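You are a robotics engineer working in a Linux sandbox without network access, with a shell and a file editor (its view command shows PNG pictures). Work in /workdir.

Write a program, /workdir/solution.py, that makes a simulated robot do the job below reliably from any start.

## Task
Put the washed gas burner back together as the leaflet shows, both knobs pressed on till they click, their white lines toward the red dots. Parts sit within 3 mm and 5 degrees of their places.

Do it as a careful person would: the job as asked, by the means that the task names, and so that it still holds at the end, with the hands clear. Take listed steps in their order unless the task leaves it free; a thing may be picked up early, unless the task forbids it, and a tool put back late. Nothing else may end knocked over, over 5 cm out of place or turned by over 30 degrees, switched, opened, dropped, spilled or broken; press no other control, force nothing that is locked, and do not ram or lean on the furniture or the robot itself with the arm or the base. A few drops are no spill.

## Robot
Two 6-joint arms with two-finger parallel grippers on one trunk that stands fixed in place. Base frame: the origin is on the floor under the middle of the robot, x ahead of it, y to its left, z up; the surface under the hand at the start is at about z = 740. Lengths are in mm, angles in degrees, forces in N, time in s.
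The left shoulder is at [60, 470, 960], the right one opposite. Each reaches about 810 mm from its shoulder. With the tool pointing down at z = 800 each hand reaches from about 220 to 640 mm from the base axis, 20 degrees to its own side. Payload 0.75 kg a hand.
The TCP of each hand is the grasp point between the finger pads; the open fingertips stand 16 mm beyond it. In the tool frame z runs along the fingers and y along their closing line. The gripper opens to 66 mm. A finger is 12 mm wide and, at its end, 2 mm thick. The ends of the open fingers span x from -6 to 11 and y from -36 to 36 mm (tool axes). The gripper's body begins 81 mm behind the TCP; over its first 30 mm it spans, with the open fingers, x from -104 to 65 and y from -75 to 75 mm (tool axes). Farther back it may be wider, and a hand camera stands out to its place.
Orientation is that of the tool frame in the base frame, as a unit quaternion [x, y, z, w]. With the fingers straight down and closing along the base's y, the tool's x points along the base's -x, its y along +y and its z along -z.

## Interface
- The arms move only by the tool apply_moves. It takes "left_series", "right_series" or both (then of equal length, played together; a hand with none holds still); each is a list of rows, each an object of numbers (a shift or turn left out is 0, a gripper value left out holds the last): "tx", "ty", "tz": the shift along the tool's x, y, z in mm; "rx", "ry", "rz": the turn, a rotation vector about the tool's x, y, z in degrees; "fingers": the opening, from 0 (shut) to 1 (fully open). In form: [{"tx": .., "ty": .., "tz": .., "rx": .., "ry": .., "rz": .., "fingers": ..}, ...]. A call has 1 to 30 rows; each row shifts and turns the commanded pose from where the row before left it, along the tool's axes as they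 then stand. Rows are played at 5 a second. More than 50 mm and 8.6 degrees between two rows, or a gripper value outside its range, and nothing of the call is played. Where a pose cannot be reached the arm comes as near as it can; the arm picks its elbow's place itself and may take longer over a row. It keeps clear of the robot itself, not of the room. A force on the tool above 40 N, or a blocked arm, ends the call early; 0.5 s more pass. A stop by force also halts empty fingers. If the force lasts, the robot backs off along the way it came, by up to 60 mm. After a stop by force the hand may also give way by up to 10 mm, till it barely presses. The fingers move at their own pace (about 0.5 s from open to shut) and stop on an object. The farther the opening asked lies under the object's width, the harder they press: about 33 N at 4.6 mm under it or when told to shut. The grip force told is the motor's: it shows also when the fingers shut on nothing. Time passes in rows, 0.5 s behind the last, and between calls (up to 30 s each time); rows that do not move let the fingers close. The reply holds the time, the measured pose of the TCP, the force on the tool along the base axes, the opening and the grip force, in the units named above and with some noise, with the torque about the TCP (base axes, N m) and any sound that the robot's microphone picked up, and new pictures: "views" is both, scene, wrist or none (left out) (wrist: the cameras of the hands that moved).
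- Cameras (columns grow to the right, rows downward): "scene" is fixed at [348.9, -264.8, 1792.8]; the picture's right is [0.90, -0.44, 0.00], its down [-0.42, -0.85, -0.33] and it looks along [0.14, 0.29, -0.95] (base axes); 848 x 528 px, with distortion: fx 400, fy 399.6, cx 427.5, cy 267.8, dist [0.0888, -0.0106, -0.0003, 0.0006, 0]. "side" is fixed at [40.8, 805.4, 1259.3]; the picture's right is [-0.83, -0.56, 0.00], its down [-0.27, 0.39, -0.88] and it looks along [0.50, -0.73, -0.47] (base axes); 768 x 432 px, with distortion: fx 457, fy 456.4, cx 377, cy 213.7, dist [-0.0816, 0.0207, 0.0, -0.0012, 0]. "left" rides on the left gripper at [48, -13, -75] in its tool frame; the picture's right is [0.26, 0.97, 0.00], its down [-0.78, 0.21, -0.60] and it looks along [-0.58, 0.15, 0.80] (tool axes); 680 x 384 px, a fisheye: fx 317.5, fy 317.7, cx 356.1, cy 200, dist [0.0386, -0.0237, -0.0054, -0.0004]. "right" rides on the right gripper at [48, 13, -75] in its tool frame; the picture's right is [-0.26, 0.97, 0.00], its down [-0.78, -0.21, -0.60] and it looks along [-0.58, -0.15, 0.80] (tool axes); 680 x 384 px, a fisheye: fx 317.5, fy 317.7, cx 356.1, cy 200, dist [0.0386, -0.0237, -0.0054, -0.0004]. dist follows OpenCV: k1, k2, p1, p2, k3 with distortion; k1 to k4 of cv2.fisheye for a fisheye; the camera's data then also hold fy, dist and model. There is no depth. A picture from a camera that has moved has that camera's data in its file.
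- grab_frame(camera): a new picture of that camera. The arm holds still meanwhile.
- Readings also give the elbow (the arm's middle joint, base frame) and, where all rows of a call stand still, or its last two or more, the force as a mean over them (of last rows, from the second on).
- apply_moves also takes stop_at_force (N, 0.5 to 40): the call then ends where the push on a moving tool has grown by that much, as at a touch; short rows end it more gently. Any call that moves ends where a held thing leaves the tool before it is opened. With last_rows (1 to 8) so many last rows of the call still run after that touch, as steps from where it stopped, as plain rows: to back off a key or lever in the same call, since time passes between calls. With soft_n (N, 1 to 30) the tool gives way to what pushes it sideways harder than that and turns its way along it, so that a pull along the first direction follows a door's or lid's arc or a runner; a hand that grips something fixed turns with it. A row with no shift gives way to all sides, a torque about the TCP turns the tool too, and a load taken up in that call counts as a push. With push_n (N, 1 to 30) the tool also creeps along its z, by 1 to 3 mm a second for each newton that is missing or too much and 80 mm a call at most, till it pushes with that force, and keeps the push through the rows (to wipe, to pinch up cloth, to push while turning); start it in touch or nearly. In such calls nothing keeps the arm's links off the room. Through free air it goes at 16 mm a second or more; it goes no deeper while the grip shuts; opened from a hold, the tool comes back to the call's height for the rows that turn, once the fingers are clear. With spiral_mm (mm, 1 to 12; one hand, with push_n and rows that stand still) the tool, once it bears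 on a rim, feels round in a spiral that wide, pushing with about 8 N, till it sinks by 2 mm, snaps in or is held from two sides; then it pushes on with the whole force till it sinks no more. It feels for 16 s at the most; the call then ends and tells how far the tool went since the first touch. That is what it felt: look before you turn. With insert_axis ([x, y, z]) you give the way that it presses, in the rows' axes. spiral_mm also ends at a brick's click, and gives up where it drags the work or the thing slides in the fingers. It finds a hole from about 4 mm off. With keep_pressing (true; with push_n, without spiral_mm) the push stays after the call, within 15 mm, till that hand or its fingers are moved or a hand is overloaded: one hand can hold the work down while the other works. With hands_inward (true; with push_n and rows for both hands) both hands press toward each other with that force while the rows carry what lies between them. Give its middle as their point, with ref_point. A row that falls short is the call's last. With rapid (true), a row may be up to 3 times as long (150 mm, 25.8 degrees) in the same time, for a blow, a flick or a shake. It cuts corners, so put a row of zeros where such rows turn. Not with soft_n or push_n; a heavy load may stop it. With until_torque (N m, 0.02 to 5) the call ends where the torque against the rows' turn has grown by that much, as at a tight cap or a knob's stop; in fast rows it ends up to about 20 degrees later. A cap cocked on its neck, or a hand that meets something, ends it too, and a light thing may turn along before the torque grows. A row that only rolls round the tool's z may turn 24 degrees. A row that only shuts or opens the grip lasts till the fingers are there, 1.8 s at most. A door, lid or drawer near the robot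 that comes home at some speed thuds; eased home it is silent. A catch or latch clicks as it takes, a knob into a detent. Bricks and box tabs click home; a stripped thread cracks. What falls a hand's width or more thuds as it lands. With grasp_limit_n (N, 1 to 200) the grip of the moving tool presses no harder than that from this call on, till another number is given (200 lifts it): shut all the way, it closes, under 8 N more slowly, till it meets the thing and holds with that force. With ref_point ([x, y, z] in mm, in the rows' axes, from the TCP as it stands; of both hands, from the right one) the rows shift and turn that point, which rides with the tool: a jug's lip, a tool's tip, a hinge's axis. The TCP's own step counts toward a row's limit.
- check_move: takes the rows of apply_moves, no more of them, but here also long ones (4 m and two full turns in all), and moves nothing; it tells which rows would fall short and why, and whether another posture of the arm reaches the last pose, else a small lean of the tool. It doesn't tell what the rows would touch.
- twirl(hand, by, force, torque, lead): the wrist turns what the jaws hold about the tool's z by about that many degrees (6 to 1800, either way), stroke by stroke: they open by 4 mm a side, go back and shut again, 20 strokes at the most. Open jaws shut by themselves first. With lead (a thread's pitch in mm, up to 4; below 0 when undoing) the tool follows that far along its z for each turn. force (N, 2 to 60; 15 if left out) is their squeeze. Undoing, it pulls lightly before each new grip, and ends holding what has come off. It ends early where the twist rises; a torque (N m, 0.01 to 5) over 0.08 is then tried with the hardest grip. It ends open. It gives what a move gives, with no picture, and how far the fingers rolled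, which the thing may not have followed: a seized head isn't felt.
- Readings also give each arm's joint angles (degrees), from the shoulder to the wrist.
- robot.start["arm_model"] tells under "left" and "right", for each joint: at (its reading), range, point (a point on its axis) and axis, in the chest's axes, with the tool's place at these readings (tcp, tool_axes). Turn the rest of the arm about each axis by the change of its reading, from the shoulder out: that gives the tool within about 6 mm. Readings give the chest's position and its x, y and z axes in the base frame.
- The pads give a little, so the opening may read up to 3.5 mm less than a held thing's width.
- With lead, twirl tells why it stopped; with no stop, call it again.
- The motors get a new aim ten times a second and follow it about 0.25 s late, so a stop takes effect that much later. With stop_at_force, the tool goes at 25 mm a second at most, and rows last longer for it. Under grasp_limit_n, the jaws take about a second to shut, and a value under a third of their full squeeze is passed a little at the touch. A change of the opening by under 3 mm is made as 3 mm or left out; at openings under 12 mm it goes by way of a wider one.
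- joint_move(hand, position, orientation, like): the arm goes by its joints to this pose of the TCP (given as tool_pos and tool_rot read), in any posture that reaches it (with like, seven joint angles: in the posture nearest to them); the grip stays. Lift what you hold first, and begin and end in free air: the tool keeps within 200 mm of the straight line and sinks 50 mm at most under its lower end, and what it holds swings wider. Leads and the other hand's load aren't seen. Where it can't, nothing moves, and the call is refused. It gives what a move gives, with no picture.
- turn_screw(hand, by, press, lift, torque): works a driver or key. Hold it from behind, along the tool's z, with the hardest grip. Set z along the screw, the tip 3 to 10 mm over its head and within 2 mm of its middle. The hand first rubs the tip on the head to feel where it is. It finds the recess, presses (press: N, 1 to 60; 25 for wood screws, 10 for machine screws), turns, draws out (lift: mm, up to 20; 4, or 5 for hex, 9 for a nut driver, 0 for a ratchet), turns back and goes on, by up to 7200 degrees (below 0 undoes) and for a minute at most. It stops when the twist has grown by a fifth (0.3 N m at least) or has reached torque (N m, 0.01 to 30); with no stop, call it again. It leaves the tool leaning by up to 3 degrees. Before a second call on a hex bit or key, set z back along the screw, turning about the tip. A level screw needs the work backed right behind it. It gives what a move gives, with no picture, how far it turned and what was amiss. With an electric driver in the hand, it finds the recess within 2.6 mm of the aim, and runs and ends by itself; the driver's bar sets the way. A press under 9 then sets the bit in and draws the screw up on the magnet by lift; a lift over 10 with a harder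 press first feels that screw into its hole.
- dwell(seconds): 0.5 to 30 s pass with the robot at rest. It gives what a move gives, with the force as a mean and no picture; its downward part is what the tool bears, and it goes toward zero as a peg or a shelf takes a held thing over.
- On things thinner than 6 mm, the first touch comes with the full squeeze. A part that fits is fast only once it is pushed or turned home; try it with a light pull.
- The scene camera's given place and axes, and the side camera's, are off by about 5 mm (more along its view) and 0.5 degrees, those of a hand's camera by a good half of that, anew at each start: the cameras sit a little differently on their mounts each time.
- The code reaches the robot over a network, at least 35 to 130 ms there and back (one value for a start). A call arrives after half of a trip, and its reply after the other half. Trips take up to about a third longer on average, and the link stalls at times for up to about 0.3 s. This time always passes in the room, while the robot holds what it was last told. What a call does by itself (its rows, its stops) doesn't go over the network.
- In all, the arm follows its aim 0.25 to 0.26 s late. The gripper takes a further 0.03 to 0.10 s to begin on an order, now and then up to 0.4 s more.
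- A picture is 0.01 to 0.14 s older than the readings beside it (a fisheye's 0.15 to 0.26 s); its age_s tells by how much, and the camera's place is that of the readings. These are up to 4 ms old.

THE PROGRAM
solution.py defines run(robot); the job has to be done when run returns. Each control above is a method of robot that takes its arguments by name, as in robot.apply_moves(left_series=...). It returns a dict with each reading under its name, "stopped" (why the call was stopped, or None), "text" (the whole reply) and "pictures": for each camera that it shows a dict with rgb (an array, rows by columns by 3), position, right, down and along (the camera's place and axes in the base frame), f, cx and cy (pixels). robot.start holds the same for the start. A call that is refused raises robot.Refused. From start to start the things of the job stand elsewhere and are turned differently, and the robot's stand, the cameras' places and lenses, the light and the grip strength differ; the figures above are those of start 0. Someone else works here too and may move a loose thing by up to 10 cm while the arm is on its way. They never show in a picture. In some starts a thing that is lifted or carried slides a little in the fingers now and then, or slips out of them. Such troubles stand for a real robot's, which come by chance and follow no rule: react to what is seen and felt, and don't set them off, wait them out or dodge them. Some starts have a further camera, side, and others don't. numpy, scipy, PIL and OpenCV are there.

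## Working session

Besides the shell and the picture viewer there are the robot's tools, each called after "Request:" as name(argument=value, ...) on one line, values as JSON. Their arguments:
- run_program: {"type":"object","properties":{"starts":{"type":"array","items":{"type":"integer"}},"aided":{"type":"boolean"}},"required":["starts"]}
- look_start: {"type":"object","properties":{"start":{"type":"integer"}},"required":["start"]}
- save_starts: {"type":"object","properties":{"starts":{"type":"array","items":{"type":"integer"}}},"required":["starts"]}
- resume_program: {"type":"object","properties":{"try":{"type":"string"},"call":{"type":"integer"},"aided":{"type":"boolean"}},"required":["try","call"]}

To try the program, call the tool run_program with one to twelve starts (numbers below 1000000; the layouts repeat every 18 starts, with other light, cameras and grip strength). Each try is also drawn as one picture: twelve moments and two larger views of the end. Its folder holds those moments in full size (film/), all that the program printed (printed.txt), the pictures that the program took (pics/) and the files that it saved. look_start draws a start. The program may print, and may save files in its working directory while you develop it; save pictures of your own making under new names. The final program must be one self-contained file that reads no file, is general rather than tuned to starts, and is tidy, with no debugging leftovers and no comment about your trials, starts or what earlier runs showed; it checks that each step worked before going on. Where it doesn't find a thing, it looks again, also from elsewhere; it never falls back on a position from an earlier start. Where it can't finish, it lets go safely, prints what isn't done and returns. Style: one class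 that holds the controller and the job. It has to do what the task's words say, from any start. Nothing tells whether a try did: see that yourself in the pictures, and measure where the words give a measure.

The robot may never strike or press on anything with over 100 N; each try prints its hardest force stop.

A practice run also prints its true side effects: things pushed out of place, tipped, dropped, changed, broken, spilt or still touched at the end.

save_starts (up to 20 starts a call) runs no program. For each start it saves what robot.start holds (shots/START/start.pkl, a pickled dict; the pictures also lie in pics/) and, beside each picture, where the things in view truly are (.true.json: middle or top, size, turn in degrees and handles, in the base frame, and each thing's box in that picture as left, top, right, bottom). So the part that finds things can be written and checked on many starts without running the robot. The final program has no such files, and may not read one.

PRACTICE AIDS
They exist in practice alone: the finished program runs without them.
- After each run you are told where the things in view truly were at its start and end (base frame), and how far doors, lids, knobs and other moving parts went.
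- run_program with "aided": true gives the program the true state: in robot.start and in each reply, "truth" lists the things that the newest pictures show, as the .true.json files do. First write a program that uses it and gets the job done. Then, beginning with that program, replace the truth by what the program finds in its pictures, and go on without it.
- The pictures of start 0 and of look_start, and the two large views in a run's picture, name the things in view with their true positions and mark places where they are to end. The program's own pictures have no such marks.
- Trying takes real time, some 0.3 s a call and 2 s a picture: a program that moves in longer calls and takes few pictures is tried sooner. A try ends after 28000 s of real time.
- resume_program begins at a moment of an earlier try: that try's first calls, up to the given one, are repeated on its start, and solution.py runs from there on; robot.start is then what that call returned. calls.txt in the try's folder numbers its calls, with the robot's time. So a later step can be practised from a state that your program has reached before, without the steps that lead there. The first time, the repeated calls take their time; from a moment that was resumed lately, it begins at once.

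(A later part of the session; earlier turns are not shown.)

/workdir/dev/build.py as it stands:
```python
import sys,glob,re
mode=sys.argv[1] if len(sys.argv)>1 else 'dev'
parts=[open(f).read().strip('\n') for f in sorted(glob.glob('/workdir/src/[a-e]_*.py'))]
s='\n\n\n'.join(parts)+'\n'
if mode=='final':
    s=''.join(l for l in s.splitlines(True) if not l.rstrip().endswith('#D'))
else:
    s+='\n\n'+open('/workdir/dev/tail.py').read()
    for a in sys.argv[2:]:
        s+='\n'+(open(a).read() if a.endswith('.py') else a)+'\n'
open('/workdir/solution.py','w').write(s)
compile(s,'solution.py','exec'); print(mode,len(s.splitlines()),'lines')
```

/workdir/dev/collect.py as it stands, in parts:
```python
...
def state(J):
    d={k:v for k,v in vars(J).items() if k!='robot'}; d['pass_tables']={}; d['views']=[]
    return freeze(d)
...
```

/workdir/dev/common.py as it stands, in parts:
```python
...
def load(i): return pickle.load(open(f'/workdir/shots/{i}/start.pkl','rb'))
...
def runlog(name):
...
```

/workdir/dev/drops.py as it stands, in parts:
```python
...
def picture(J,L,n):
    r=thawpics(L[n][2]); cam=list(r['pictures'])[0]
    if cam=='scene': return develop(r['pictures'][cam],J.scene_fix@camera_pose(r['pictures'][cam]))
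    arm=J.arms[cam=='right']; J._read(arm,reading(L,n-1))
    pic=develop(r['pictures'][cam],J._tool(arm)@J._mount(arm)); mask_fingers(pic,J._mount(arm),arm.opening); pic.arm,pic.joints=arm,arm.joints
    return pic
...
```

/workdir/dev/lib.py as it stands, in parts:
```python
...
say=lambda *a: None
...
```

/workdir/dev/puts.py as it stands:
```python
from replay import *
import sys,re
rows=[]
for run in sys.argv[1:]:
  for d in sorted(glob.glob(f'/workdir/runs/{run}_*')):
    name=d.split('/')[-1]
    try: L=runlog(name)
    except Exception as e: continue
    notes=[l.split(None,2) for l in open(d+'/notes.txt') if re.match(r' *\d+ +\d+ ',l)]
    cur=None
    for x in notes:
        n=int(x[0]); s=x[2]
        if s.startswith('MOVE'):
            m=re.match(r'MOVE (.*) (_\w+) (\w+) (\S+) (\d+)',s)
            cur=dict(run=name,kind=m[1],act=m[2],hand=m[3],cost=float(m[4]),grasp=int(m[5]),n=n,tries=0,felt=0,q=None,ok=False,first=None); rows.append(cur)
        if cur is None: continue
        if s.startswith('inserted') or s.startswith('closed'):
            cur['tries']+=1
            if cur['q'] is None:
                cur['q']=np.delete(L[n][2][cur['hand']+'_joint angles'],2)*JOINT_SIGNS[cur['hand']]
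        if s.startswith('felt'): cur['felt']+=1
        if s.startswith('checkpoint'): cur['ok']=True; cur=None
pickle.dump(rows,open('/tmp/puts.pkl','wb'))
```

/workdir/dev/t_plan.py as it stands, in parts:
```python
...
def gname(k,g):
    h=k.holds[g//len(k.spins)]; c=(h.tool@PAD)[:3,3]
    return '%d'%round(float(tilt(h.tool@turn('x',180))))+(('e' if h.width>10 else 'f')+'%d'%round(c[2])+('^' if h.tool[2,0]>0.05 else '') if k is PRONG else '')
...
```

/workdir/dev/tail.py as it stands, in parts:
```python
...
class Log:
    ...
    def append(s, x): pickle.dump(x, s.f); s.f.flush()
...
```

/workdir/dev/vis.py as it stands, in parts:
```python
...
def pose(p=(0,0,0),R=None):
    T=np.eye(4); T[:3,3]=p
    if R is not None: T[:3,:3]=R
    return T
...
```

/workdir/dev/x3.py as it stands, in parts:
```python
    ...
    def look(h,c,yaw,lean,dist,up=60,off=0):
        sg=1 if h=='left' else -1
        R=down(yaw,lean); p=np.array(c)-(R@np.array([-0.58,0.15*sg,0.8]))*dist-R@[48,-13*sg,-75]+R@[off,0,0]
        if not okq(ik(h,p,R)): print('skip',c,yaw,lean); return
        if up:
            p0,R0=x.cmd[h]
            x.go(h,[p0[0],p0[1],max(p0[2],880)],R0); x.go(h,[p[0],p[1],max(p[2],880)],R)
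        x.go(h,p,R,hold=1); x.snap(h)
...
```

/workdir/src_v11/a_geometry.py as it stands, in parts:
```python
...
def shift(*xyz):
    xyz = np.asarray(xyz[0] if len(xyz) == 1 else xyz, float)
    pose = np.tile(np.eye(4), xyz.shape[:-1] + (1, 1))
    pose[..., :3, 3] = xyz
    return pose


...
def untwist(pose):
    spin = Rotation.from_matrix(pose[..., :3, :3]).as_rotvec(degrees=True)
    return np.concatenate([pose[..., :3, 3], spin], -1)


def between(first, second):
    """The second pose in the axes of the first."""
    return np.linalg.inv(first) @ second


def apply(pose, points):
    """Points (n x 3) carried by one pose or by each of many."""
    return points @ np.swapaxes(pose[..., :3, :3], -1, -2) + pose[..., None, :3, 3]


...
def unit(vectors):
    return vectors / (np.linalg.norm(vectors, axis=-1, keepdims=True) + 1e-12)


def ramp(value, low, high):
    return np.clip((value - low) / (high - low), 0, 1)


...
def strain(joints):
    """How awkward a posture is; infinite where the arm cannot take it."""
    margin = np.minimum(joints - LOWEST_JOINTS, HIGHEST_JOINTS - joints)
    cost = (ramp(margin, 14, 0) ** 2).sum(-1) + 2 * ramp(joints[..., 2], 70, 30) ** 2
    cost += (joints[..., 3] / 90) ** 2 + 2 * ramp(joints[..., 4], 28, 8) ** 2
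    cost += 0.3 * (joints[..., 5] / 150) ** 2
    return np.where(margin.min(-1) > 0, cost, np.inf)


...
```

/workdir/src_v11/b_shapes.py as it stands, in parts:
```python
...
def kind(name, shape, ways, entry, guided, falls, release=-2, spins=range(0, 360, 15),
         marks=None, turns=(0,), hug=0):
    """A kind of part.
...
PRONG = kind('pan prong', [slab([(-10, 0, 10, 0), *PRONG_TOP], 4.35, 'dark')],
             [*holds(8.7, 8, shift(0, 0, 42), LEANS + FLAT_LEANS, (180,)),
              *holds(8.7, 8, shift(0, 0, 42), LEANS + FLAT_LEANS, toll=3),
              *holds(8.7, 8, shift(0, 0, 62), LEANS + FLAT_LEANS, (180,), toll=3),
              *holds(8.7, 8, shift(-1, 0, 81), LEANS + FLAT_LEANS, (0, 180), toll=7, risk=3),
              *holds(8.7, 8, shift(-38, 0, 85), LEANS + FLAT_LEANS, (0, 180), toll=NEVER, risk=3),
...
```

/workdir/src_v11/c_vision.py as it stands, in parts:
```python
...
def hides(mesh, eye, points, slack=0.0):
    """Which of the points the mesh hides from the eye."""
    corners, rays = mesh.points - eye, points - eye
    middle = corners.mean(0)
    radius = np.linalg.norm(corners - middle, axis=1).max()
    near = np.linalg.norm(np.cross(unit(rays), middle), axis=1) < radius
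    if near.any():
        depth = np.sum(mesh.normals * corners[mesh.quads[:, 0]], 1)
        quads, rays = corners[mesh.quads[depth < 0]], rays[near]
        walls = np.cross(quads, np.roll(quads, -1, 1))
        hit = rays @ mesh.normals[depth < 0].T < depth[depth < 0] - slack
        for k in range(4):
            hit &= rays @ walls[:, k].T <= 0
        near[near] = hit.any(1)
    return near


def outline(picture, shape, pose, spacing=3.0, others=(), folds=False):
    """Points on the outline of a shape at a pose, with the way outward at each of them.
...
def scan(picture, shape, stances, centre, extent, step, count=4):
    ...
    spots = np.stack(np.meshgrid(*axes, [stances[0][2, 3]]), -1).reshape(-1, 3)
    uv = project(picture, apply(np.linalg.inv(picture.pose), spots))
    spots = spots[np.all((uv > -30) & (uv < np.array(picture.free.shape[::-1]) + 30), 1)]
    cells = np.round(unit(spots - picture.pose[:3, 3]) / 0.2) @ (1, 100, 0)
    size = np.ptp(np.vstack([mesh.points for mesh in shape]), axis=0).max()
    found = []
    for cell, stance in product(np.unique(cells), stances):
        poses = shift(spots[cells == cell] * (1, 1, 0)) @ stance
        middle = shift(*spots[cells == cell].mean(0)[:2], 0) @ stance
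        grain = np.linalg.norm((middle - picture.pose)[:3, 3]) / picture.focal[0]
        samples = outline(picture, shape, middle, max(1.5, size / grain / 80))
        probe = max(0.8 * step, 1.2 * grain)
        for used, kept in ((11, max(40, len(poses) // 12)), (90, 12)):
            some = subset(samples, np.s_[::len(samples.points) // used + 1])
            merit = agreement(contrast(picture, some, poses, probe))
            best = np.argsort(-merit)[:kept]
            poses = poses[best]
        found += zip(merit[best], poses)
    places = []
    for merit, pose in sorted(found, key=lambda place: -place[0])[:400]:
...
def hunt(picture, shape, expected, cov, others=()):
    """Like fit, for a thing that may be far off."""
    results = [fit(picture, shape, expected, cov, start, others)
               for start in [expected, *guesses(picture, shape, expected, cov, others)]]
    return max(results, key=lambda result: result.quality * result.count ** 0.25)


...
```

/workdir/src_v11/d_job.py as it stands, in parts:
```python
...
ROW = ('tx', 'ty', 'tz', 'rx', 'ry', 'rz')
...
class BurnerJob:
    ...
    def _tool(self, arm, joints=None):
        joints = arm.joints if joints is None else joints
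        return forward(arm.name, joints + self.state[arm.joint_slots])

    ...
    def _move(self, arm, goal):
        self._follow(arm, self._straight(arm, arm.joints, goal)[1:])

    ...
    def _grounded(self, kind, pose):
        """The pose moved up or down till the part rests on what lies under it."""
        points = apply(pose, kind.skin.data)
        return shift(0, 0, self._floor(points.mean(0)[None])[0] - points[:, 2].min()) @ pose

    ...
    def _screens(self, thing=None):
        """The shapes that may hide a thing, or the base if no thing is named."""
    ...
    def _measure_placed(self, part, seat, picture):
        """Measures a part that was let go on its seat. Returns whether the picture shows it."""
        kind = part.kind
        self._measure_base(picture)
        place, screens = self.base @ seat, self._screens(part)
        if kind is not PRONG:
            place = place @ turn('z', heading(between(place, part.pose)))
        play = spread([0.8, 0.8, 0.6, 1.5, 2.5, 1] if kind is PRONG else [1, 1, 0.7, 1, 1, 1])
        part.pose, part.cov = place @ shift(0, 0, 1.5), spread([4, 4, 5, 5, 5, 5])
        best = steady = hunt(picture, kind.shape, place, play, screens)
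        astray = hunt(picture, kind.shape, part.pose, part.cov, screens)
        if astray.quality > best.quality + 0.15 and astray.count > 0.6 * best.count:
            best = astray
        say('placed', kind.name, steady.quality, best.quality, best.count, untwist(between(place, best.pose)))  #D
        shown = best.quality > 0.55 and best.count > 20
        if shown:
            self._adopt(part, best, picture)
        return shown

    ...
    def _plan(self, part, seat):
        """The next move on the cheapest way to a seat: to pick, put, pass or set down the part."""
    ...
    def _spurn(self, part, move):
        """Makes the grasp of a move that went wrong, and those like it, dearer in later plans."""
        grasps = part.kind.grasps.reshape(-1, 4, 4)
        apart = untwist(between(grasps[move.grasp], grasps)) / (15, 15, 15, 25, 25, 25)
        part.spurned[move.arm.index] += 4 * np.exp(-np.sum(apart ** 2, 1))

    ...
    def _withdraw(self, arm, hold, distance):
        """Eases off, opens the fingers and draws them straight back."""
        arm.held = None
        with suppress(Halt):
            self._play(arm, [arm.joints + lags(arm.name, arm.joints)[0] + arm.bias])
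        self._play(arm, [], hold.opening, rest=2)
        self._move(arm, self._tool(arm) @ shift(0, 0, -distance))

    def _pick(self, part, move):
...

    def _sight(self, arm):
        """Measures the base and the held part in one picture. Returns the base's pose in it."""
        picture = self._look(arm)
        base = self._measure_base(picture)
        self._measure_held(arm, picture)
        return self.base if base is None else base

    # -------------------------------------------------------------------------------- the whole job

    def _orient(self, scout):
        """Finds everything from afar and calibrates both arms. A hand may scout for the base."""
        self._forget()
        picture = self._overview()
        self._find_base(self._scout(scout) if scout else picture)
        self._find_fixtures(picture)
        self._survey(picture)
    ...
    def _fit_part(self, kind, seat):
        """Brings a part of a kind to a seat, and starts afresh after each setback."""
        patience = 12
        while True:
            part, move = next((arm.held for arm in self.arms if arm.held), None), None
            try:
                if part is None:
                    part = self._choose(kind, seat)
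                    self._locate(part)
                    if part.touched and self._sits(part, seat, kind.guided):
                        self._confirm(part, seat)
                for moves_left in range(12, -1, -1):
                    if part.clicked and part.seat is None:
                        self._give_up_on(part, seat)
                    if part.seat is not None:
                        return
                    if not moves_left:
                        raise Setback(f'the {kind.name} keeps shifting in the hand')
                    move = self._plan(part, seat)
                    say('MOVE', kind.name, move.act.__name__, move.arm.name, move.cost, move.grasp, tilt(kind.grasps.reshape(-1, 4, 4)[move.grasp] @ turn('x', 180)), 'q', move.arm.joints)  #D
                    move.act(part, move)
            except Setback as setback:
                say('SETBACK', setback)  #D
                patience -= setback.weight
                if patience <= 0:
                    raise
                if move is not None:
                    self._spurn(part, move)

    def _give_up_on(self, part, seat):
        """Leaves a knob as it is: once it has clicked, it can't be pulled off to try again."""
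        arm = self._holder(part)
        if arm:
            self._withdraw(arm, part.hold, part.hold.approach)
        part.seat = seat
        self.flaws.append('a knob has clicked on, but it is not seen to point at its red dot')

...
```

```bash
cd /workdir/dev; cat x; ./x <<'E'
L=runlog('029_start1003')
for n in range(513,523):
    r=L[n][2]
    print(n,L[n][0],np.delete(r['right_joint angles'],2),r['right_tool_pos'],r['right_contact_force'], [l for l in r['text'].split('\n') if 'allow' in l or 'reach' in l])
    if L[n][0]=='apply_moves': print('     ',np.array([[row.get(k,0) for k in ROW] for row in L[n][1]['right_series']]).sum(0))
E
python puts.py 023 029; python - <<'E'
import pickle,numpy as np
np.set_printoptions(precision=1,suppress=True,linewidth=200)
rows=[r for r in pickle.load(open('/tmp/puts.pkl','rb')) if r['act']=='_put' and r['q'] is not None]
print(len(rows))
for r in sorted(rows,key=lambda r:r['q'][2])[:30]: print(r['run'],r['kind'],r['hand'],r['grasp'],r['cost'],r['q'],r['tries'],r['felt'],r['ok'])
print()
for r in sorted(rows,key=lambda r:r['q'][4])[:30]: print(r['run'],r['kind'],r['hand'],r['grasp'],r['cost'],r['q'],r['tries'],r['felt'],r['ok'])
E
```

```text
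#!/bin/bash
cd /workdir/dev; { echo "from replay import *"; cat; } > /workdir/dev/_x.py; python _x.py "$@"
513 apply_moves [ 38.8  45.4  29.1 -10.1  81.8  27.4] [568.1, -106.0, 1028.1] [1.3, 2.1, -2.8] ["right joints allow a turn about the tool's z of: [140.0, -200.0]"]
      [  77.96  223.43 -221.52  -46.67    9.11  -90.94]
514 apply_moves [46.1 56.1 30.2  0.6 57.8  0.7] [542.8, 34.8, 934.8] [-9.2, -9.4, -1.8] ["right joints allow a turn about the tool's z of: [170.0, -170.0]"]
      [ 28.6  123.63 111.79 -16.55  -8.6  -30.04]
166
029_start1003 pan prong right 68 9.63 [46.1 62.3 19.7  0.3 64.3  0.3] 1 0 False
023_start219 pan prong right 70 10.44 [47.  61.3 25.  -3.1 50.   3.5] 8 5 False
029_start1036 pan prong right 68 9.0 [48.3 55.8 33.8 -5.3 53.7  6.6] 6 3 True
029_start1017 pan prong right 2 2.86 [ 42.7  55.3  35.8 -16.7  87.5 -91.9] 2 0 True
023_start227 pan prong right 171 5.17 [ 56.2  65.8  35.9 -24.4  24.4  21.7] 1 0 False
029_start1018 drip bowl left 47 9.93 [-36.3  61.5  37.2 -27.4  76.9  -7.4] 1 0 True
029_start1018 pan prong right 68 9.05 [48.3 54.1 37.8 -5.5 50.8  7.1] 5 3 False
023_start225 pan prong right 2 2.72 [ 43.9  56.4  39.2 -20.5  83.8 -90.3] 1 0 False
023_start217 pan prong right 170 3.95 [ 65.3  61.9  39.7 -32.1  35.3  44.4] 1 0 False
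029_start1060 pan prong left 11 4.65 [-20.3  61.1  41.5 -51.1  95.8 109.1] 2 0 True
023_start225 pan prong right 3 3.2 [51.6 53.9 42.4 10.2 82.4 94.2] 1 0 False
023_start227 pan prong right 156 4.72 [ 36.7  63.5  42.6  24.9  17.3 -32.1] 1 0 False
029_start1060 burner cap right 179 4.08 [ 50.7  51.5  42.6  11.1  60.2 -18.4] 1 0 True
029_start1038 burner crown right 236 4.76 [ 54.4  54.2  43.6 -10.3  41.2  16.2] 2 0 True
023_start222 pan prong right 28 6.0 [46.7 57.  43.9 -8.4 41.8  5.1] 1 0 False
029_start1003 mixer tube left 144 3.77 [-51.1  52.9  44.    3.8  60.1  -9.4] 2 0 True
029_start1066 burner cap right 252 4.84 [ 51.8  54.8  44.   12.4  32.9 -19.6] 2 0 True
029_start1017 drip bowl left 47 9.98 [-38.5  58.   44.3 -29.3  68.2 -19.5] 1 0 True
023_start216 pan prong right 170 3.54 [ 58.4  59.7  44.7 -24.3  25.5  37.5] 1 0 False
029_start1017 pan prong right 68 8.11 [46.3 49.6 44.7  0.  52.9  1.3] 2 0 True
029_start1058 burner crown right 259 4.25 [ 53.6  56.   45.   25.5  38.4 -34.7] 1 0 True
029_start1066 pan prong right 154 2.93 [45.8 56.3 45.3  1.1 31.1 -3.9] 2 0 True
023_start216 pan prong right 154 2.64 [38.4 57.2 45.9 10.1 31.2 -3.9] 1 0 False
029_start1017 knob left 163 3.4 [-63.8  54.2  46.   -5.7  58.4   9.2] 2 0 True
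029_start1058 flame ring right 513 3.9 [ 57.2  54.4  46.4 -14.5  39.4  20.4] 1 0 True
029_start1067 drip bowl left 47 5.21 [-31.9  56.9  46.4 -29.4  68.2 -13.3] 1 0 True
023_start229 pan prong right 28 4.49 [46.4 55.3 47.1 -0.8 38.1  0.3] 1 0 False
023_start220 pan prong right 154 2.6 [46.3 56.7 47.2 -1.3 29.8 -2.1] 1 0 False
029_start1060 flame ring right 463 3.04 [ 57.2  49.8  49.5 -21.2  64.   57.7] 1 0 True
029_start224 flame ring right 486 3.48 [ 44.3  51.3  49.5  11.9  46.5 -18.7] 1 0 True

029_start1067 pan prong left 169 2.92 [-36.6  40.   80.8 -14.8  11.6  15.8] 1 0 True
029_start1036 pan prong right 168 3.85 [ 37.   31.1  92.2  15.8  14.1 159.3] 2 0 False
029_start1036 pan prong right 153 4.69 [ 62.4  33.8  92.  -70.2  14.1 -97.9] 2 0 True
029_start1036 pan prong right 168 3.79 [ 37.3  32.6  91.8  13.2  14.3 161.5] 1 0 True
023_start227 pan prong right 156 4.72 [ 36.7  63.5  42.6  24.9  17.3 -32.1] 1 0 False
029_start1017 pan prong right 153 3.98 [  57.9   31.7   93.2  -19.1   17.7 -152.8] 1 0 True
029_start1018 pan prong right 168 4.24 [ 37.3  31.7  89.8   9.3  17.7 165.6] 2 0 True
023_start229 pan prong right 153 2.23 [  58.6   35.1   87.2  -27.7   18.9 -144.4] 1 0 False
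029_start1036 pan prong right 153 2.45 [  61.1   34.4   86.2  -35.    19.2 -134.8] 3 1 False
029_start224 pan prong right 154 2.45 [41.7 44.4 71.5  0.3 20.9  0.5] 1 0 True
029_start1003 pan prong right 168 2.51 [ 34.5  36.1  85.2  19.8  21.  153.4] 1 0 True
029_start224 pan prong left 153 3.93 [ -33.1   34.9   87.9  -22.2   21.3 -144. ] 1 0 True
023_start222 pan prong right 153 2.2 [  58.1   36.7   84.6  -27.1   21.7 -148.5] 1 0 False
029_start1066 pan prong left 153 2.41 [ -25.2   31.2   93.7  -32.2   22.  -136.1] 1 0 True
029_start1018 pan prong right 153 2.57 [  61.1   34.6   85.   -30.5   22.1 -138.6] 2 0 True
029_start1066 burner crown right 261 4.2 [ 55.9  53.1  52.7 -18.4  22.4  20.5] 1 0 True
023_start229 pan prong right 168 2.06 [ 34.8  36.6  83.7  16.6  22.7 156.9] 1 0 False
023_start220 pan prong left 153 2.26 [ -25.    31.6   92.9  -32.6   22.8 -135.9] 1 0 False
029_start1058 burner cap right 252 4.53 [57.3 49.  56.9  6.5 23.2 -7. ] 3 1 True
023_start222 pan prong right 168 2.38 [ 35.5  34.7  84.2   5.4  23.6 163.6] 2 0 False
023_start217 pan prong right 154 2.07 [45.1 50.  60.8 -2.6 23.7  8.6] 1 0 False
029_start1067 pan prong right 153 2.67 [  57.5   41.1   72.7  -12.    24.2 -159. ] 3 0 True
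029_start224 pan prong right 170 2.61 [ 62.2  50.3  63.5 -41.2  24.2  52.5] 1 0 True
029_start1060 pan prong right 169 2.24 [ 63.8  45.4  68.3 -15.5  24.3  24.9] 1 0 True
023_start227 pan prong right 171 5.17 [ 56.2  65.8  35.9 -24.4  24.4  21.7] 1 0 False
029_start1038 pan prong right 171 3.56 [ 64.6  58.4  50.5 -47.   24.6  57.3] 1 0 True
029_start1067 pan prong right 168 3.05 [ 36.5  43.8  70.8  13.9  24.9 162. ] 1 0 True
029_start1060 drip bowl left 47 3.63 [-39.2  26.1 105.4 -27.6  25.4 -38.9] 1 0 True
023_start216 pan prong right 170 3.54 [ 58.4  59.7  44.7 -24.3  25.5  37.5] 1 0 False
029_start1058 pan prong right 154 2.37 [ 51.8  51.8  58.  -13.7  25.8  17.9] 1 0 TrueTraceback (most recent call last):
  File "/workdir/dev/_x.py", line 5, in <module>
    print(n,L[n][0],np.delete(r['right_joint angles'],2),r['right_tool_pos'],r['right_contact_force'], [l for l in r['text'].split('\n') if 'allow' in l or 'reach' in l])
                              ~^^^^^^^^^^^^^^^^^^^^^^
KeyError: 'right_joint angles'
```

```bash
cd /workdir/dev; ./x <<'E'
L=runlog('029_start1003')
for n in range(513,526):
    r=L[n][2]
    if 'right_joint angles' not in r: print(n,L[n][0]); continue
    print(n,L[n][0],np.delete(r['right_joint angles'],2),r['right_tool_pos'],r['right_contact_force'], [l for l in r['text'].split('\n') if 'reach' in l])
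    if L[n][0]=='apply_moves': print('     ',len(L[n][1]['right_series']),np.array([[row.get(k,0) for k in ROW] for row in L[n][1]['right_series']]).sum(0))
E
Z=1 ./p 029_start1003 515 521
```

```text
513 apply_moves [ 38.8  45.4  29.1 -10.1  81.8  27.4] [568.1, -106.0, 1028.1] [1.3, 2.1, -2.8] []
      30 [  77.96  223.43 -221.52  -46.67    9.11  -90.94]
514 apply_moves [46.1 56.1 30.2  0.6 57.8  0.7] [542.8, 34.8, 934.8] [-9.2, -9.4, -1.8] []
      18 [ 28.6  123.63 111.79 -16.55  -8.6  -30.04]
515 grab_frame
516 apply_moves [46.1 62.3 17.   0.3 66.2  0.3] [545.5, 36.2, 937.7] [-6.7, -7.6, -1.2] []
      4 [-2.49 -0.71 -2.08  0.66  1.67 -0.75]
517 apply_moves [46.1 62.7 20.2  0.3 64.3  0.3] [544.4, 35.2, 914.4] [12.5, 13.8, -3.8] []
      1 [ 1.45  0.05  1.2  -0.   -0.1   0.  ]
518 apply_moves [46.1 62.4 20.4  0.3 64.2  0.3] [544.5, 35.3, 916.3] [-0.3, -1.1, -6.2] []
      1 [ 1.69 -0.01  2.48 -0.    0.    0.  ]
519 apply_moves [46.1 62.3 19.7  0.3 64.3  0.3] [545.1, 36.1, 922.6] [-6.1, -6.9, -2.9] []
      1 [ 0.74  0.02  3.18 -0.   -0.   -0.  ]
520 apply_moves [46.3 65.2 14.9 -0.2 70.2  0.5] [538.5, 29.7, 909.6] [7.3, 6.9, -1.7] []
      6 [31.14 -0.31 12.07  0.08  7.43  0.17]
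521 grab_frame
522 apply_moves [46.3 60.4 24.5 -0.3 65.4  0.5] [535.8, 26.8, 909.8] [-9.9, -9.7, -2.4] []
      26 [   9.37   29.68 -242.77  -13.76   -3.13   57.28]
523 apply_moves [46.4 60.6 23.9 -0.3 66.   0.4] [535.4, 26.8, 910.5] [-10.3, -10.0, -5.5] []
      30 [ -92.16   92.44 -290.12   37.73  -22.67  -92.35]
524 apply_moves [46.4 59.6 25.9 -0.3 64.6  0.4] [535.2, 26.8, 910.8] [-10.7, -10.9, -5.1] []
      20 [ -34.72  102.62 -263.47   -8.1   -16.46  -21.59]
525 apply_moves [46.4 58.4 28.3 -0.3 62.9  0.4] [535.0, 26.6, 911.0] [-10.9, -11.5, -5.5] []
      23 [  -7.39   46.23 -226.24  -29.7     8.27   37.13]
```

View /workdir/v/f.png

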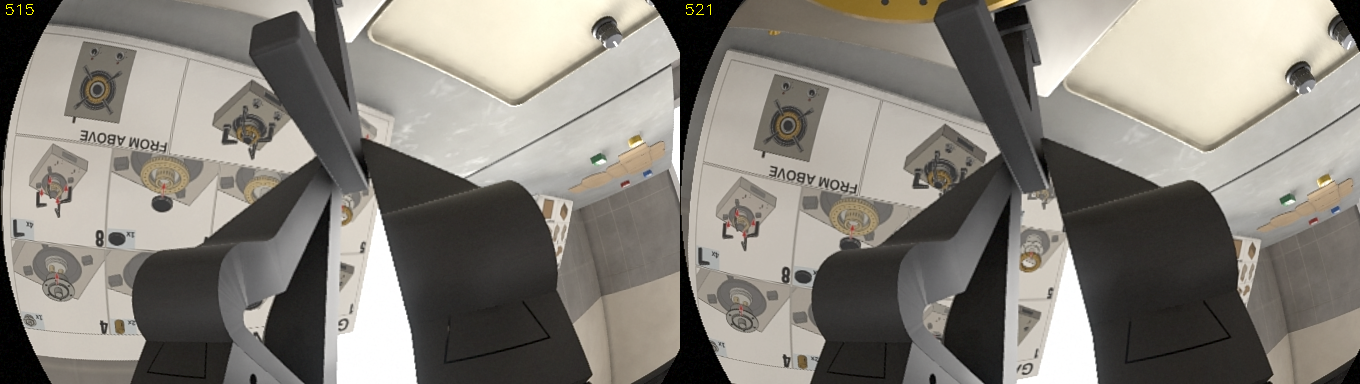

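```bash
cd /workdir/dev; ls ../runs | sed 's/_.*//' | sort | uniq -c | tail -15 | tr '\n' ' '; python puts.py 020 021 022 023 029; ./x <<'E'
from t_plan import gname
rows=[r for r in pickle.load(open('/tmp/puts.pkl','rb')) if r['act']=='_put' and r['q'] is not None and r['kind']=='pan prong' and r['run'][:3] in ('023','029')]
from collections import defaultdict
D=defaultdict(list)
for r in rows: D[r['grasp']].append((r['tries'],int(r['q'][2]),int(r['q'][4])))
for g in sorted(D): print(g,gname(PRONG,g),D[g])
E
```

```text
      1 010       1 011       1 012       1 013       1 014       6 015       1 016       2 017       6 018       8 019      10 020      10 021      10 022      10 023      10 029 2 20f42^ [(1, 39, 83), (2, 35, 87)]
3 10f42^ [(1, 42, 82)]
4 0f42 [(1, 73, 69), (1, 84, 63), (1, 75, 66), (1, 52, 79), (1, 73, 69), (1, 81, 66), (2, 78, 65), (1, 76, 66)]
5 10f42 [(2, 75, 60), (1, 67, 61), (2, 67, 62), (1, 74, 54)]
6 20f42 [(2, 70, 43), (1, 52, 63), (1, 51, 61), (2, 67, 58)]
7 28f42 [(4, 68, 39), (2, 68, 39), (1, 66, 41)]
8 35f42 [(1, 64, 34)]
11 54f42 [(2, 41, 95)]
28 35f42 [(1, 43, 41), (4, 54, 39), (1, 47, 38)]
68 35f81 [(1, 19, 64), (2, 44, 52), (5, 37, 50), (6, 33, 53)]
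70 48f81 [(8, 25, 50)]
153 38e40^ [(1, 68, 34), (1, 92, 22), (1, 84, 21), (1, 87, 18), (1, 66, 29), (1, 93, 17), (1, 71, 29), (2, 85, 22), (3, 86, 19), (2, 92, 14), (1, 93, 22), (3, 72, 24), (1, 87, 21)]
154 44e40 [(1, 45, 31), (1, 60, 23), (1, 47, 29), (2, 56, 28), (1, 58, 25), (2, 45, 31), (1, 71, 20)]
156 56e40 [(1, 42, 17)]
159 75e40^ [(1, 90, 42), (1, 107, 42), (2, 83, 32), (3, 108, 45), (1, 124, 52)]
168 38e40^ [(1, 74, 27), (2, 84, 23), (1, 83, 22), (1, 68, 28), (1, 85, 21), (2, 89, 17), (2, 92, 14), (1, 91, 14), (1, 68, 27), (1, 70, 24)]
169 44e40 [(1, 68, 24), (1, 80, 11)]
170 50e40 [(1, 44, 25), (1, 39, 35), (1, 63, 24)]
171 56e40 [(1, 35, 24), (1, 50, 24)]
174 75e40^ [(1, 69, 104), (1, 87, 97), (1, 67, 104)]
```

```bash
cd /workdir; python - <<'E'
import re
def sub(f,a,b):
    s=open(f).read(); assert s.count(a)==1,(f,a,s.count(a)); open(f,'w').write(s.replace(a,b))
sub('src/b_shapes.py',"(0, 180), toll=7, risk=3)","(0, 180), toll=18, risk=3)")
sub('src/a_geometry.py',"""    cost = (ramp(margin, 14, 0) ** 2).sum(-1) + 2 * ramp(joints[..., 2], 70, 30) ** 2
    cost += (joints[..., 3] / 90) ** 2 + 2 * ramp(joints[..., 4], 28, 8) ** 2
    cost += 0.3 * (joints[..., 5] / 150) ** 2
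""","""    _, _, elbow, roll, bend, spin = np.moveaxis(joints, -1, 0)
    cost = (ramp(margin, 14, 0) ** 2).sum(-1) + (roll / 90) ** 2 + 0.3 * (spin / 150) ** 2
    cost += 2 * ramp(elbow, 70, 30) ** 2 + 8 * ramp(elbow, 42, 23) ** 2
    cost += 2 * ramp(bend, 28, 8) ** 2 + 3 * ramp(margin[..., 5] * np.sin(np.radians(bend)), 3, 0)
""")
sub('src/d_job.py',"""            with suppress(Halt):
                self._move(arm, shift(0, 0, hover - height) @ self._tool(arm))
        self._withdraw""","""            with suppress(Halt):
                self._move(arm, shift(0, 0, hover - height) @ self._tool(arm))
            if (part.pose - place)[2, 3] < kind.entry:
                break
        self._withdraw""")
sub('src/d_job.py',"""                    move = self._plan(part, seat)
""","""                    last, move = move, self._plan(part, seat)
                    if last and move.cost > last.cost + 1:
                        self._spurn(part, last)
""")
sub('src/d_job.py',"""                say('SETBACK', setback)  #D
""","""                say('SETBACK', setback)  #D
                if isinstance(setback, Halt):
                    self._release_if_caught(seat)
""")
sub('src/d_job.py',"""    def _give_up_on(self""","""    def _release_if_caught(self, seat):
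        \"\"\"Lets go of a part that has not come clear of its seat or of where it stood.\"\"\"
        for arm in self.arms:
            part = arm.held
            if part:
                height = (part.pose - self._grounded(part.kind, part.pose))[2, 3]
                off = between(self.base @ seat, part.pose)[:3, 3]
                if height < 18 or np.hypot(*off[:2]) < 15 and off[2] < part.kind.entry:
                    with suppress(Setback):
                        self._withdraw(arm, part.hold, part.hold.approach)

    def _give_up_on(self""")
E
cd dev; (python t_plan.py 0 1 2 3 4 5 6 7 8 > /tmp/p1.txt & python t_plan.py 9 10 11 12 13 14 15 16 17 > /tmp/p2.txt; wait); cat /tmp/p1.txt /tmp/p2.txt
```

```text
0 22s bo(4.9)L28 tu(3.7)L28 tu(7.2)L28 he(1.9)L35 ri(7.2)R42 cr(5.8)R48 ca(6.4)R48 pr(6.1)R50e40 pr(1.3)R28f42 pr(17.3)R35f81^>L75e40^ pr(15.4)R38e40^>L120f10>R50e40 kn(1.4)L10 kn(2.5)L0
1 12s bo(4.9)L28 tu(3.1)L10 tu(6.6)L10 he(1.2)L10 ri(5.6)R42 cr(5.4)R48 ca(6.7)R48 pr(4.8)R44e40 pr(0.9)R20f42 pr(15.9)R10f81>L75e40^ pr(14.0)R28f62>L120f10>R56e40 kn(0.9)L0 kn(1.3)L0
2 11s bo(7.9)L28 tu(8.3)L48 tu(12.9)L42 he(4.5)L48 ri(3.1)R28 cr(3.7)R35 ca(4.3)R28 pr(5.3)R38e40^ pr(0.5)R10f42 pr(24.0)R45e59^>L56e33^ pr(15.4)R38e40^>L120f10>R44e40 kn(7.3)L28 kn(5.1)L10
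3 13s bo(5.0)L28 tu(4.0)L28 tu(3.7)L28 he(1.8)L35 ri(3.7)R20 cr(3.7)R28 ca(7.5)R35 pr(6.1)R44e40^ pr(0.4)R10f42 pr(20.0)R0f85>L75f62>R150f10>L44e40 pr(12.1)R10f62>L120f10>R38e40^ kn(3.3)L10 kn(1.1)L0
4 14s bo(4.9)L28 tu(2.8)L10 tu(3.2)L10 he(1.1)L10 ri(5.7)R48 cr(6.0)R48 ca(9.7)R54 pr(6.0)R50e40 pr(1.3)R28f42 pr(21.0)R28f62>L75f85>R150f10>L38e40^ pr(15.8)R38e40^>L120f10>R56e40 kn(0.9)L0 kn(0.9)L0
5 11s bo(5.0)L28 tu(3.9)L28 tu(3.7)L28 he(2.0)L35 ri(3.8)R35 cr(3.8)R35 ca(6.5)R28 pr(5.0)R38e40^ pr(0.4)R10f42 pr(20.5)R20f62>L90f85>R150f10>L44e40 pr(13.2)R28f62>L120f10>R44e40 kn(2.7)L20 kn(0.9)L0
6 12s bo(5.0)L28 tu(4.6)L35 tu(5.3)L28 he(2.5)L42 ri(3.1)R20 cr(3.5)R20 ca(3.8)R20 pr(6.0)R38e40^ pr(0.1)R0f42 pr(19.4)R20f85^>L50e33^ pr(12.1)R10f62>L120f10>R38e40^ kn(3.4)L20 kn(1.1)L0
7 14s bo(5.0)L28 tu(2.8)L10 tu(2.7)L10 he(1.1)L10 ri(5.1)R42 cr(7.0)R48 ca(6.1)R48 pr(5.8)R50e40 pr(1.2)R20f42 pr(19.8)R20f62>L90f85^>R150f10^>L10f42^ pr(14.2)R35f81^>L75e40^ kn(0.9)L0 kn(0.9)L0
8 13s bo(4.9)L28 tu(3.2)L20 tu(4.0)L35 he(1.7)L35 ri(4.2)R35 cr(4.3)R35 ca(4.6)R42 pr(6.1)R44e40 pr(0.6)R10f42 pr(17.1)R20f85^>L62e40^ pr(12.6)R20f62>L120f10>R50e40 kn(1.1)L0 kn(0.9)L0
9 26s bo(4.9)L28 tu(4.5)L35 tu(7.4)L28 he(2.1)L35 ri(2.5)R0 cr(2.9)R10 ca(3.2)R10 pr(6.0)R38e40^ pr(0.1)R0f42 pr(20.1)R0f85>L75f62>R150f10>L44e40 pr(9.3)R20f42^ kn(4.1)L20 kn(1.1)L0
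10 12s bo(4.9)L28 tu(4.2)L28 tu(4.5)L35 he(1.9)L35 ri(2.9)R20 cr(3.7)R10 ca(3.8)R20 pr(8.1)R44e40 pr(0.1)R0f42 pr(20.1)R0f85>L75f62>R150f10>L44e40 pr(12.1)R10f62>L120f10>R38e40^ kn(2.8)L20 kn(0.9)L0
11 8s bo(5.0)L28 tu(4.4)L35 tu(4.0)L28 he(2.6)L35 ri(7.8)R54 cr(8.0)R54 ca(8.5)R54 pr(8.1)R56e40 pr(1.5)R35f42 pr(18.9)R50f81^>L75e40^ pr(16.6)R38e40^>L120f10>R56e40 kn(3.2)L20 kn(2.7)L0
12 12s bo(4.9)L28 tu(3.0)L10 tu(3.1)L20 he(1.1)L10 ri(4.4)L35 cr(5.4)R48 ca(5.5)R48 pr(5.0)R44e40 pr(1.0)R20f42 pr(16.2)R10f81^>L75e40^ pr(14.4)R28f62>L120f10>R56e40 kn(0.9)L0 kn(1.4)L10
13 13s bo(4.9)L28 tu(4.5)L35 tu(4.5)L28 he(1.9)L35 ri(2.9)R20 cr(3.5)R20 ca(3.9)R20 pr(6.1)R38e40^ pr(0.1)R0f42 pr(20.1)R10f85^>L110f62>R150f10>L44e40 pr(12.3)R10f62>L120f10>R38e40^ kn(4.0)L20 kn(1.1)L0
14 15s bo(5.0)L28 tu(2.8)L0 tu(5.4)L10 he(0.4)L0 ri(4.4)L35 cr(5.5)R48 ca(5.7)R48 pr(4.8)R44e40 pr(1.1)R20f42 pr(17.7)R20f62>L180f10>R90f85^>L20f42 pr(14.1)R35f81>L75e40^ kn(0.9)L0 kn(0.9)L0
15 15s bo(4.9)L28 tu(2.9)L20 tu(2.9)L10 he(1.2)L10 ri(4.0)R35 cr(4.1)R35 ca(8.3)R35 pr(5.4)R44e40 pr(0.4)R10f42 pr(23.4)R0f85>L90f62>R150f10^>L10f42^ pr(12.3)R20f62>L120f10>R44e40 kn(1.2)L0 kn(1.2)L0
16 14s bo(4.9)L28 tu(2.9)L10 tu(5.9)L10 he(1.2)L10 ri(4.4)R35 cr(4.2)R35 ca(5.0)R28 pr(5.5)R44e40 pr(0.4)R10f42 pr(12.0)R48f85>L35f42 pr(12.3)R20f62>L120f10>R44e40 kn(1.1)L0 kn(1.2)L0
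17 14s bo(4.9)L28 tu(4.5)L35 tu(4.3)L35 he(2.1)L35 ri(3.0)R20 cr(3.5)R28 ca(11.5)R10_R28 pr(5.7)R38e40^ pr(0.1)R0f42 pr(20.1)R0f85>L75f62>R150f10>L44e40 pr(13.3)R10f85^>L62f42 kn(3.6)L20 kn(1.1)L0
```

```bash
cd /workdir; python dev/build.py final; awk 'length>100 {print FILENAME": "FNR": "length": "$0}' solution.py; python - <<'E'
import ast,re,collections
s=open('/workdir/solution.py').read(); t=ast.parse(s)
names=collections.Counter(re.findall(r'[A-Za-z_]\w*',s))
print('single-use names:',[n for n,c in names.items() if c==1 and any((isinstance(x,ast.Name) and x.id==n and isinstance(x.ctx,ast.Store)) or (isinstance(x,(ast.FunctionDef,ast.ClassDef)) and x.name==n) or (isinstance(x,ast.arg) and x.arg==n) for x in ast.walk(t))])
# Record fields never read
loads={x.attr for x in ast.walk(t) if isinstance(x,ast.Attribute) and isinstance(x.ctx,ast.Load)}
for x in ast.walk(t):
    if isinstance(x,ast.Call) and getattr(x.func,'id','')=='Record':
        for k in x.keywords:
            if k.arg and k.arg not in loads: print('unread field',k.arg,x.lineno)
    if isinstance(x,ast.Attribute) and isinstance(x.ctx,ast.Store) and x.attr not in loads: print('unread attr',x.attr,x.lineno)
# unused locals
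for f in ast.walk(t):
    if isinstance(f,ast.FunctionDef):
        st={x.id for x in ast.walk(f) if isinstance(x,ast.Name) and isinstance(x.ctx,ast.Store)}|{a.arg for a in f.args.args}
        ld={x.id for x in ast.walk(f) if isinstance(x,ast.Name) and isinstance(x.ctx,ast.Load)}
        if st-ld-{'_','self'}: print('unused in',f.name,st-ld-{'_','self'})
top={x.id for n in t.body if isinstance(n,ast.Assign) for x in ast.walk(n) if isinstance(x,ast.Name) and isinstance(x.ctx,ast.Store)}|{n.name for n in t.body if isinstance(n,ast.FunctionDef)}
for f in ast.walk(t):
    if isinstance(f,ast.FunctionDef):
        st={x.id for x in ast.walk(f) if isinstance(x,ast.Name) and isinstance(x.ctx,ast.Store)}|{a.arg for a in f.args.args}
        if st&top: print('shadows in',f.name,st&top)
E
```

```text
final 1891 lines
solution.py: 90: 102:     """Where in a plane to try next for a hole, given the doubt about it and the tries that missed."""
solution.py: 611: 104:     """How far along each normal the best edge lies, in pixels, its slope, and how it suits the look."""
solution.py: 712: 103:             pull = rates.T @ (weights * (seen - uv).ravel()) - prior @ untwist(between(expected, pose))
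solution.py: 1084: 101:             gaps, _ = part.kind.skin.query(apply(np.linalg.inv(pose), seats), distance_upper_bound=6)
solution.py: 1143: 102:             costs += 6 * np.any([hides(mesh, between(at, pose)[:3, 3], between(at, cameras)[:, :3, 3])
solution.py: 1212: 103:                 apart = [np.linalg.norm(untwist(between(tool, tools))[:, 3:], axis=1) for tool in used]
solution.py: 1437: 101:         """Where to look for a part: where it was, where the scene camera suggests, then all over."""
solution.py: 1447: 101:         spots = np.array(list(product((340, 500, 660), self.state[25] + range(-450, 751, 150), [0])))
solution.py: 1540: 101:         """For each left and right grasp, the cost of holding a part with both, and its pose then."""
single-use names: ['__init__']
unused in _measure_placed {'steady'}
shadows in turn {'angle'}
shadows in middle {'kind'}
shadows in level_axes {'kind'}
shadows in pointing {'lean'}
shadows in backward {'x', 'y', 'z'}
shadows in clearance {'x', 'y', 'z'}
shadows in hand_corners {'x', 'z'}
shadows in solid {'face'}
shadows in lathe {'angle', 'at'}
shadows in basin {'angle', 'z'}
shadows in dot {'at'}
shadows in hand_points {'z'}
shadows in hand_gaps {'kind'}
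shadows in holds {'lean'}
shadows in kind {'way', 'x', 'y', 'z'}
shadows in project {'x', 'y', 'angle', 'z'}
shadows in mask_fingers {'x', 'z'}
shadows in hides {'middle'}
shadows in outline {'at'}
shadows in contrast {'way'}
shadows in fit {'way'}
shadows in scan {'middle'}
shadows in _follow {'way'}
shadows in _creep {'way'}
shadows in _grounded {'kind'}
shadows in _screens {'at'}
shadows in _viewpoints {'lean'}
shadows in _look_at {'at'}
shadows in _measure_held {'kind'}
shadows in _measure_placed {'kind'}
shadows in _find_fixtures {'x', 'y'}
shadows in _sightings {'kind'}
shadows in _vacant {'at'}
shadows in _survey {'kind'}
shadows in _locate {'kind'}
shadows in _handling {'kind'}
shadows in _station {'kind'}
shadows in _rests {'kind'}
shadows in _pass_table {'kind'}
shadows in _plan {'kind'}
shadows in _choose {'kind'}
shadows in _close_on {'kind'}
shadows in _pick {'kind'}
shadows in _pass {'kind'}
shadows in _put {'kind'}
shadows in _fit_part {'kind'}
shadows in _assemble {'kind'}
```

```bash
cd /workdir; python - <<'E'
import re
def sub(f,a,b,n=1):
    s=open(f).read(); assert s.count(a)==n,(f,a,s.count(a)); open(f,'w').write(s.replace(a,b))
A,B,C,D=('src/'+n for n in ('a_geometry.py','b_shapes.py','c_vision.py','d_job.py'))
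sub(A,'"""Where in a plane to try next for a hole, given the doubt about it and the tries that missed."""','"""Where in a plane to aim next for a hole, given the doubt and the aims that missed."""')
sub(C,'"""How far along each normal the best edge lies, in pixels, its slope, and how it suits the look."""','"""For each normal: at how many pixels its best edge lies, how steep and how apt it is."""')
sub(C,"""            pull = rates.T @ (weights * (seen - uv).ravel()) - prior @ untwist(between(expected, pose))
""","""            away = untwist(between(expected, pose))
            pull = rates.T @ (weights * (seen - uv).ravel()) - prior @ away
""")
sub(C,"""    middle = corners.mean(0)
    radius = np.linalg.norm(corners - middle, axis=1).max()
    near = np.linalg.norm(np.cross(unit(rays), middle), axis=1) < radius
""","""    centre = corners.mean(0)
    radius = np.linalg.norm(corners - centre, axis=1).max()
    near = np.linalg.norm(np.cross(unit(rays), centre), axis=1) < radius
""")
sub(C,"""        middle = shift(*spots[cells == cell].mean(0)[:2], 0) @ stance
        grain = np.linalg.norm((middle - picture.pose)[:3, 3]) / picture.focal[0]
        samples = outline(picture, shape, middle, max(1.5, size / grain / 80))
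""","""        typical = shift(*spots[cells == cell].mean(0)[:2], 0) @ stance
        grain = np.linalg.norm((typical - picture.pose)[:3, 3]) / picture.focal[0]
        samples = outline(picture, shape, typical, max(1.5, size / grain / 80))
""")
sub(D,"""            gaps, _ = part.kind.skin.query(apply(np.linalg.inv(pose), seats), distance_upper_bound=6)
            seats = seats[gaps > 5]
""","""            own = apply(np.linalg.inv(pose), seats)
            seats = seats[part.kind.skin.query(own, distance_upper_bound=6)[0] > 5]
""")
sub(D,"""            costs += 6 * np.any([hides(mesh, between(at, pose)[:3, 3], between(at, cameras)[:, :3, 3])
                                 for shape, at in self._screens(part) for mesh in shape], 0)
""","""            hidden = [hides(mesh, between(at, pose)[:3, 3], between(at, cameras)[:, :3, 3])
                      for shape, at in self._screens(part) for mesh in shape]
            costs += 6 * np.any(hidden, 0)
""")
sub(D,"""                apart = [np.linalg.norm(untwist(between(tool, tools))[:, 3:], axis=1) for tool in used]
                costs -= np.minimum(np.min(apart, 0), 90) / 15
""","""                turns = [untwist(between(tool, tools))[:, 3:] for tool in used]
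                costs -= np.minimum(np.linalg.norm(turns, axis=2).min(0), 90) / 15
""")
sub(D,'"""Where to look for a part: where it was, where the scene camera suggests, then all over."""','"""Where to look for a part: where it was, where the scene camera hints, then all over."""')
sub(D,"""        spots = np.array(list(product((340, 500, 660), self.state[25] + range(-450, 751, 150), [0])))
        for spot in sorted(spots, key=lambda spot: np.linalg.norm(spot - last)):
""","""        spots = product((340, 500, 660), self.state[25] + range(-450, 751, 150), [0])
        for spot in sorted(spots, key=lambda spot: np.linalg.norm(spot - last)):
""")
sub(D,'"""For each left and right grasp, the cost of holding a part with both, and its pose then."""','"""For each left and right grasp, the cost of holding a part with both, and its pose."""')
sub(D,"best = steady = hunt(picture, kind.shape, place, play, screens)","best = hunt(picture, kind.shape, place, play, screens)\n        steady = best  #D")
sub(D,"# -------------------------------------------------------------------------------- the whole job","# ------------------------------------------------------------------------------ the whole job")
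s=open(B).read()
print([l for l in s.splitlines() if re.search(r'\bkind\(',l)])
E
grep -n "^    # ---\|^# ---" src/*.py | awk -F: '{print length($3)}' | sort | uniq -c
```

```text
['def kind(name, shape, ways, entry, guided, falls, release=-2, spins=range(0, 360, 15),', "BOWL = kind('drip bowl',", "TUBE = kind('mixer tube',", "HEAD = kind('burner head',", "RING = kind('flame ring',", "CROWN = kind('burner crown', [lathe([(19, 0), (19, 25.2), (18.2, 26)], 'brass')],", "CAP = kind('burner cap',", "PRONG = kind('pan prong', [slab([(-10, 0, 10, 0), *PRONG_TOP], 4.35, 'dark')],", "KNOB = kind('knob',"]
     12 98
```

```bash
cd /workdir; python - <<'E'
import re
f='src/b_shapes.py'; L=open(f).read().split('\n'); out=[]; depth=0
for l in L:
    if re.search(r'\bkind\(',l):
        l=l.replace('kind(','kind_of(',1); depth=l.count('(')+l.count('[')-l.count(')')-l.count(']')
    elif depth>0:
        depth+=l.count('(')+l.count('[')-l.count(')')-l.count(']'); l='   '+l
    out.append(l)
open(f,'w').write('\n'.join(out))
E
awk 'length>100 && !/#D$/ {print FILENAME": "FNR": "length": "$0}' src/*.py; grep -n "^    # ---\|^# ---" src/*.py | awk -F: '{print length($3)}' | sort | uniq -c
```

```text
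src/b_shapes.py: 172: 102:                [lathe([(7.2, 0), (7.9, 0.7), (7.9, 21.3), (7.2, 22), (5.5, 22), (4.2, 20.5)], 'brass',
src/b_shapes.py: 184: 103:                [lathe([(32.8, 0), (32.8, 34.7), (50, 34.7), (50, 35.3), (33, 35.3), (33, 40), (32, 41),
src/b_shapes.py: 187: 101:                holds(24.2, 6, shift(0, 0, 49), LEANS), entry=30, guided=4.5, falls=[turn('x', 63.6)],
src/b_shapes.py: 190: 101:                [lathe([(33.3, 0), (51, 0), (51, 7.7), (46.9, 12.5), (33.3, 12.5)], 'brass', sides=48,
src/b_shapes.py: 214: 101:                  *holds(8.7, 8, shift(-38, 0, 85), LEANS + FLAT_LEANS, (0, 180), toll=NEVER, risk=3),
src/b_shapes.py: 226: 102:                 falls=[*turn('x', [90, -90, 0, 45, -45]) @ turn('y', -60.3), *turn('y', [90, 183.2])],
     12 98
```

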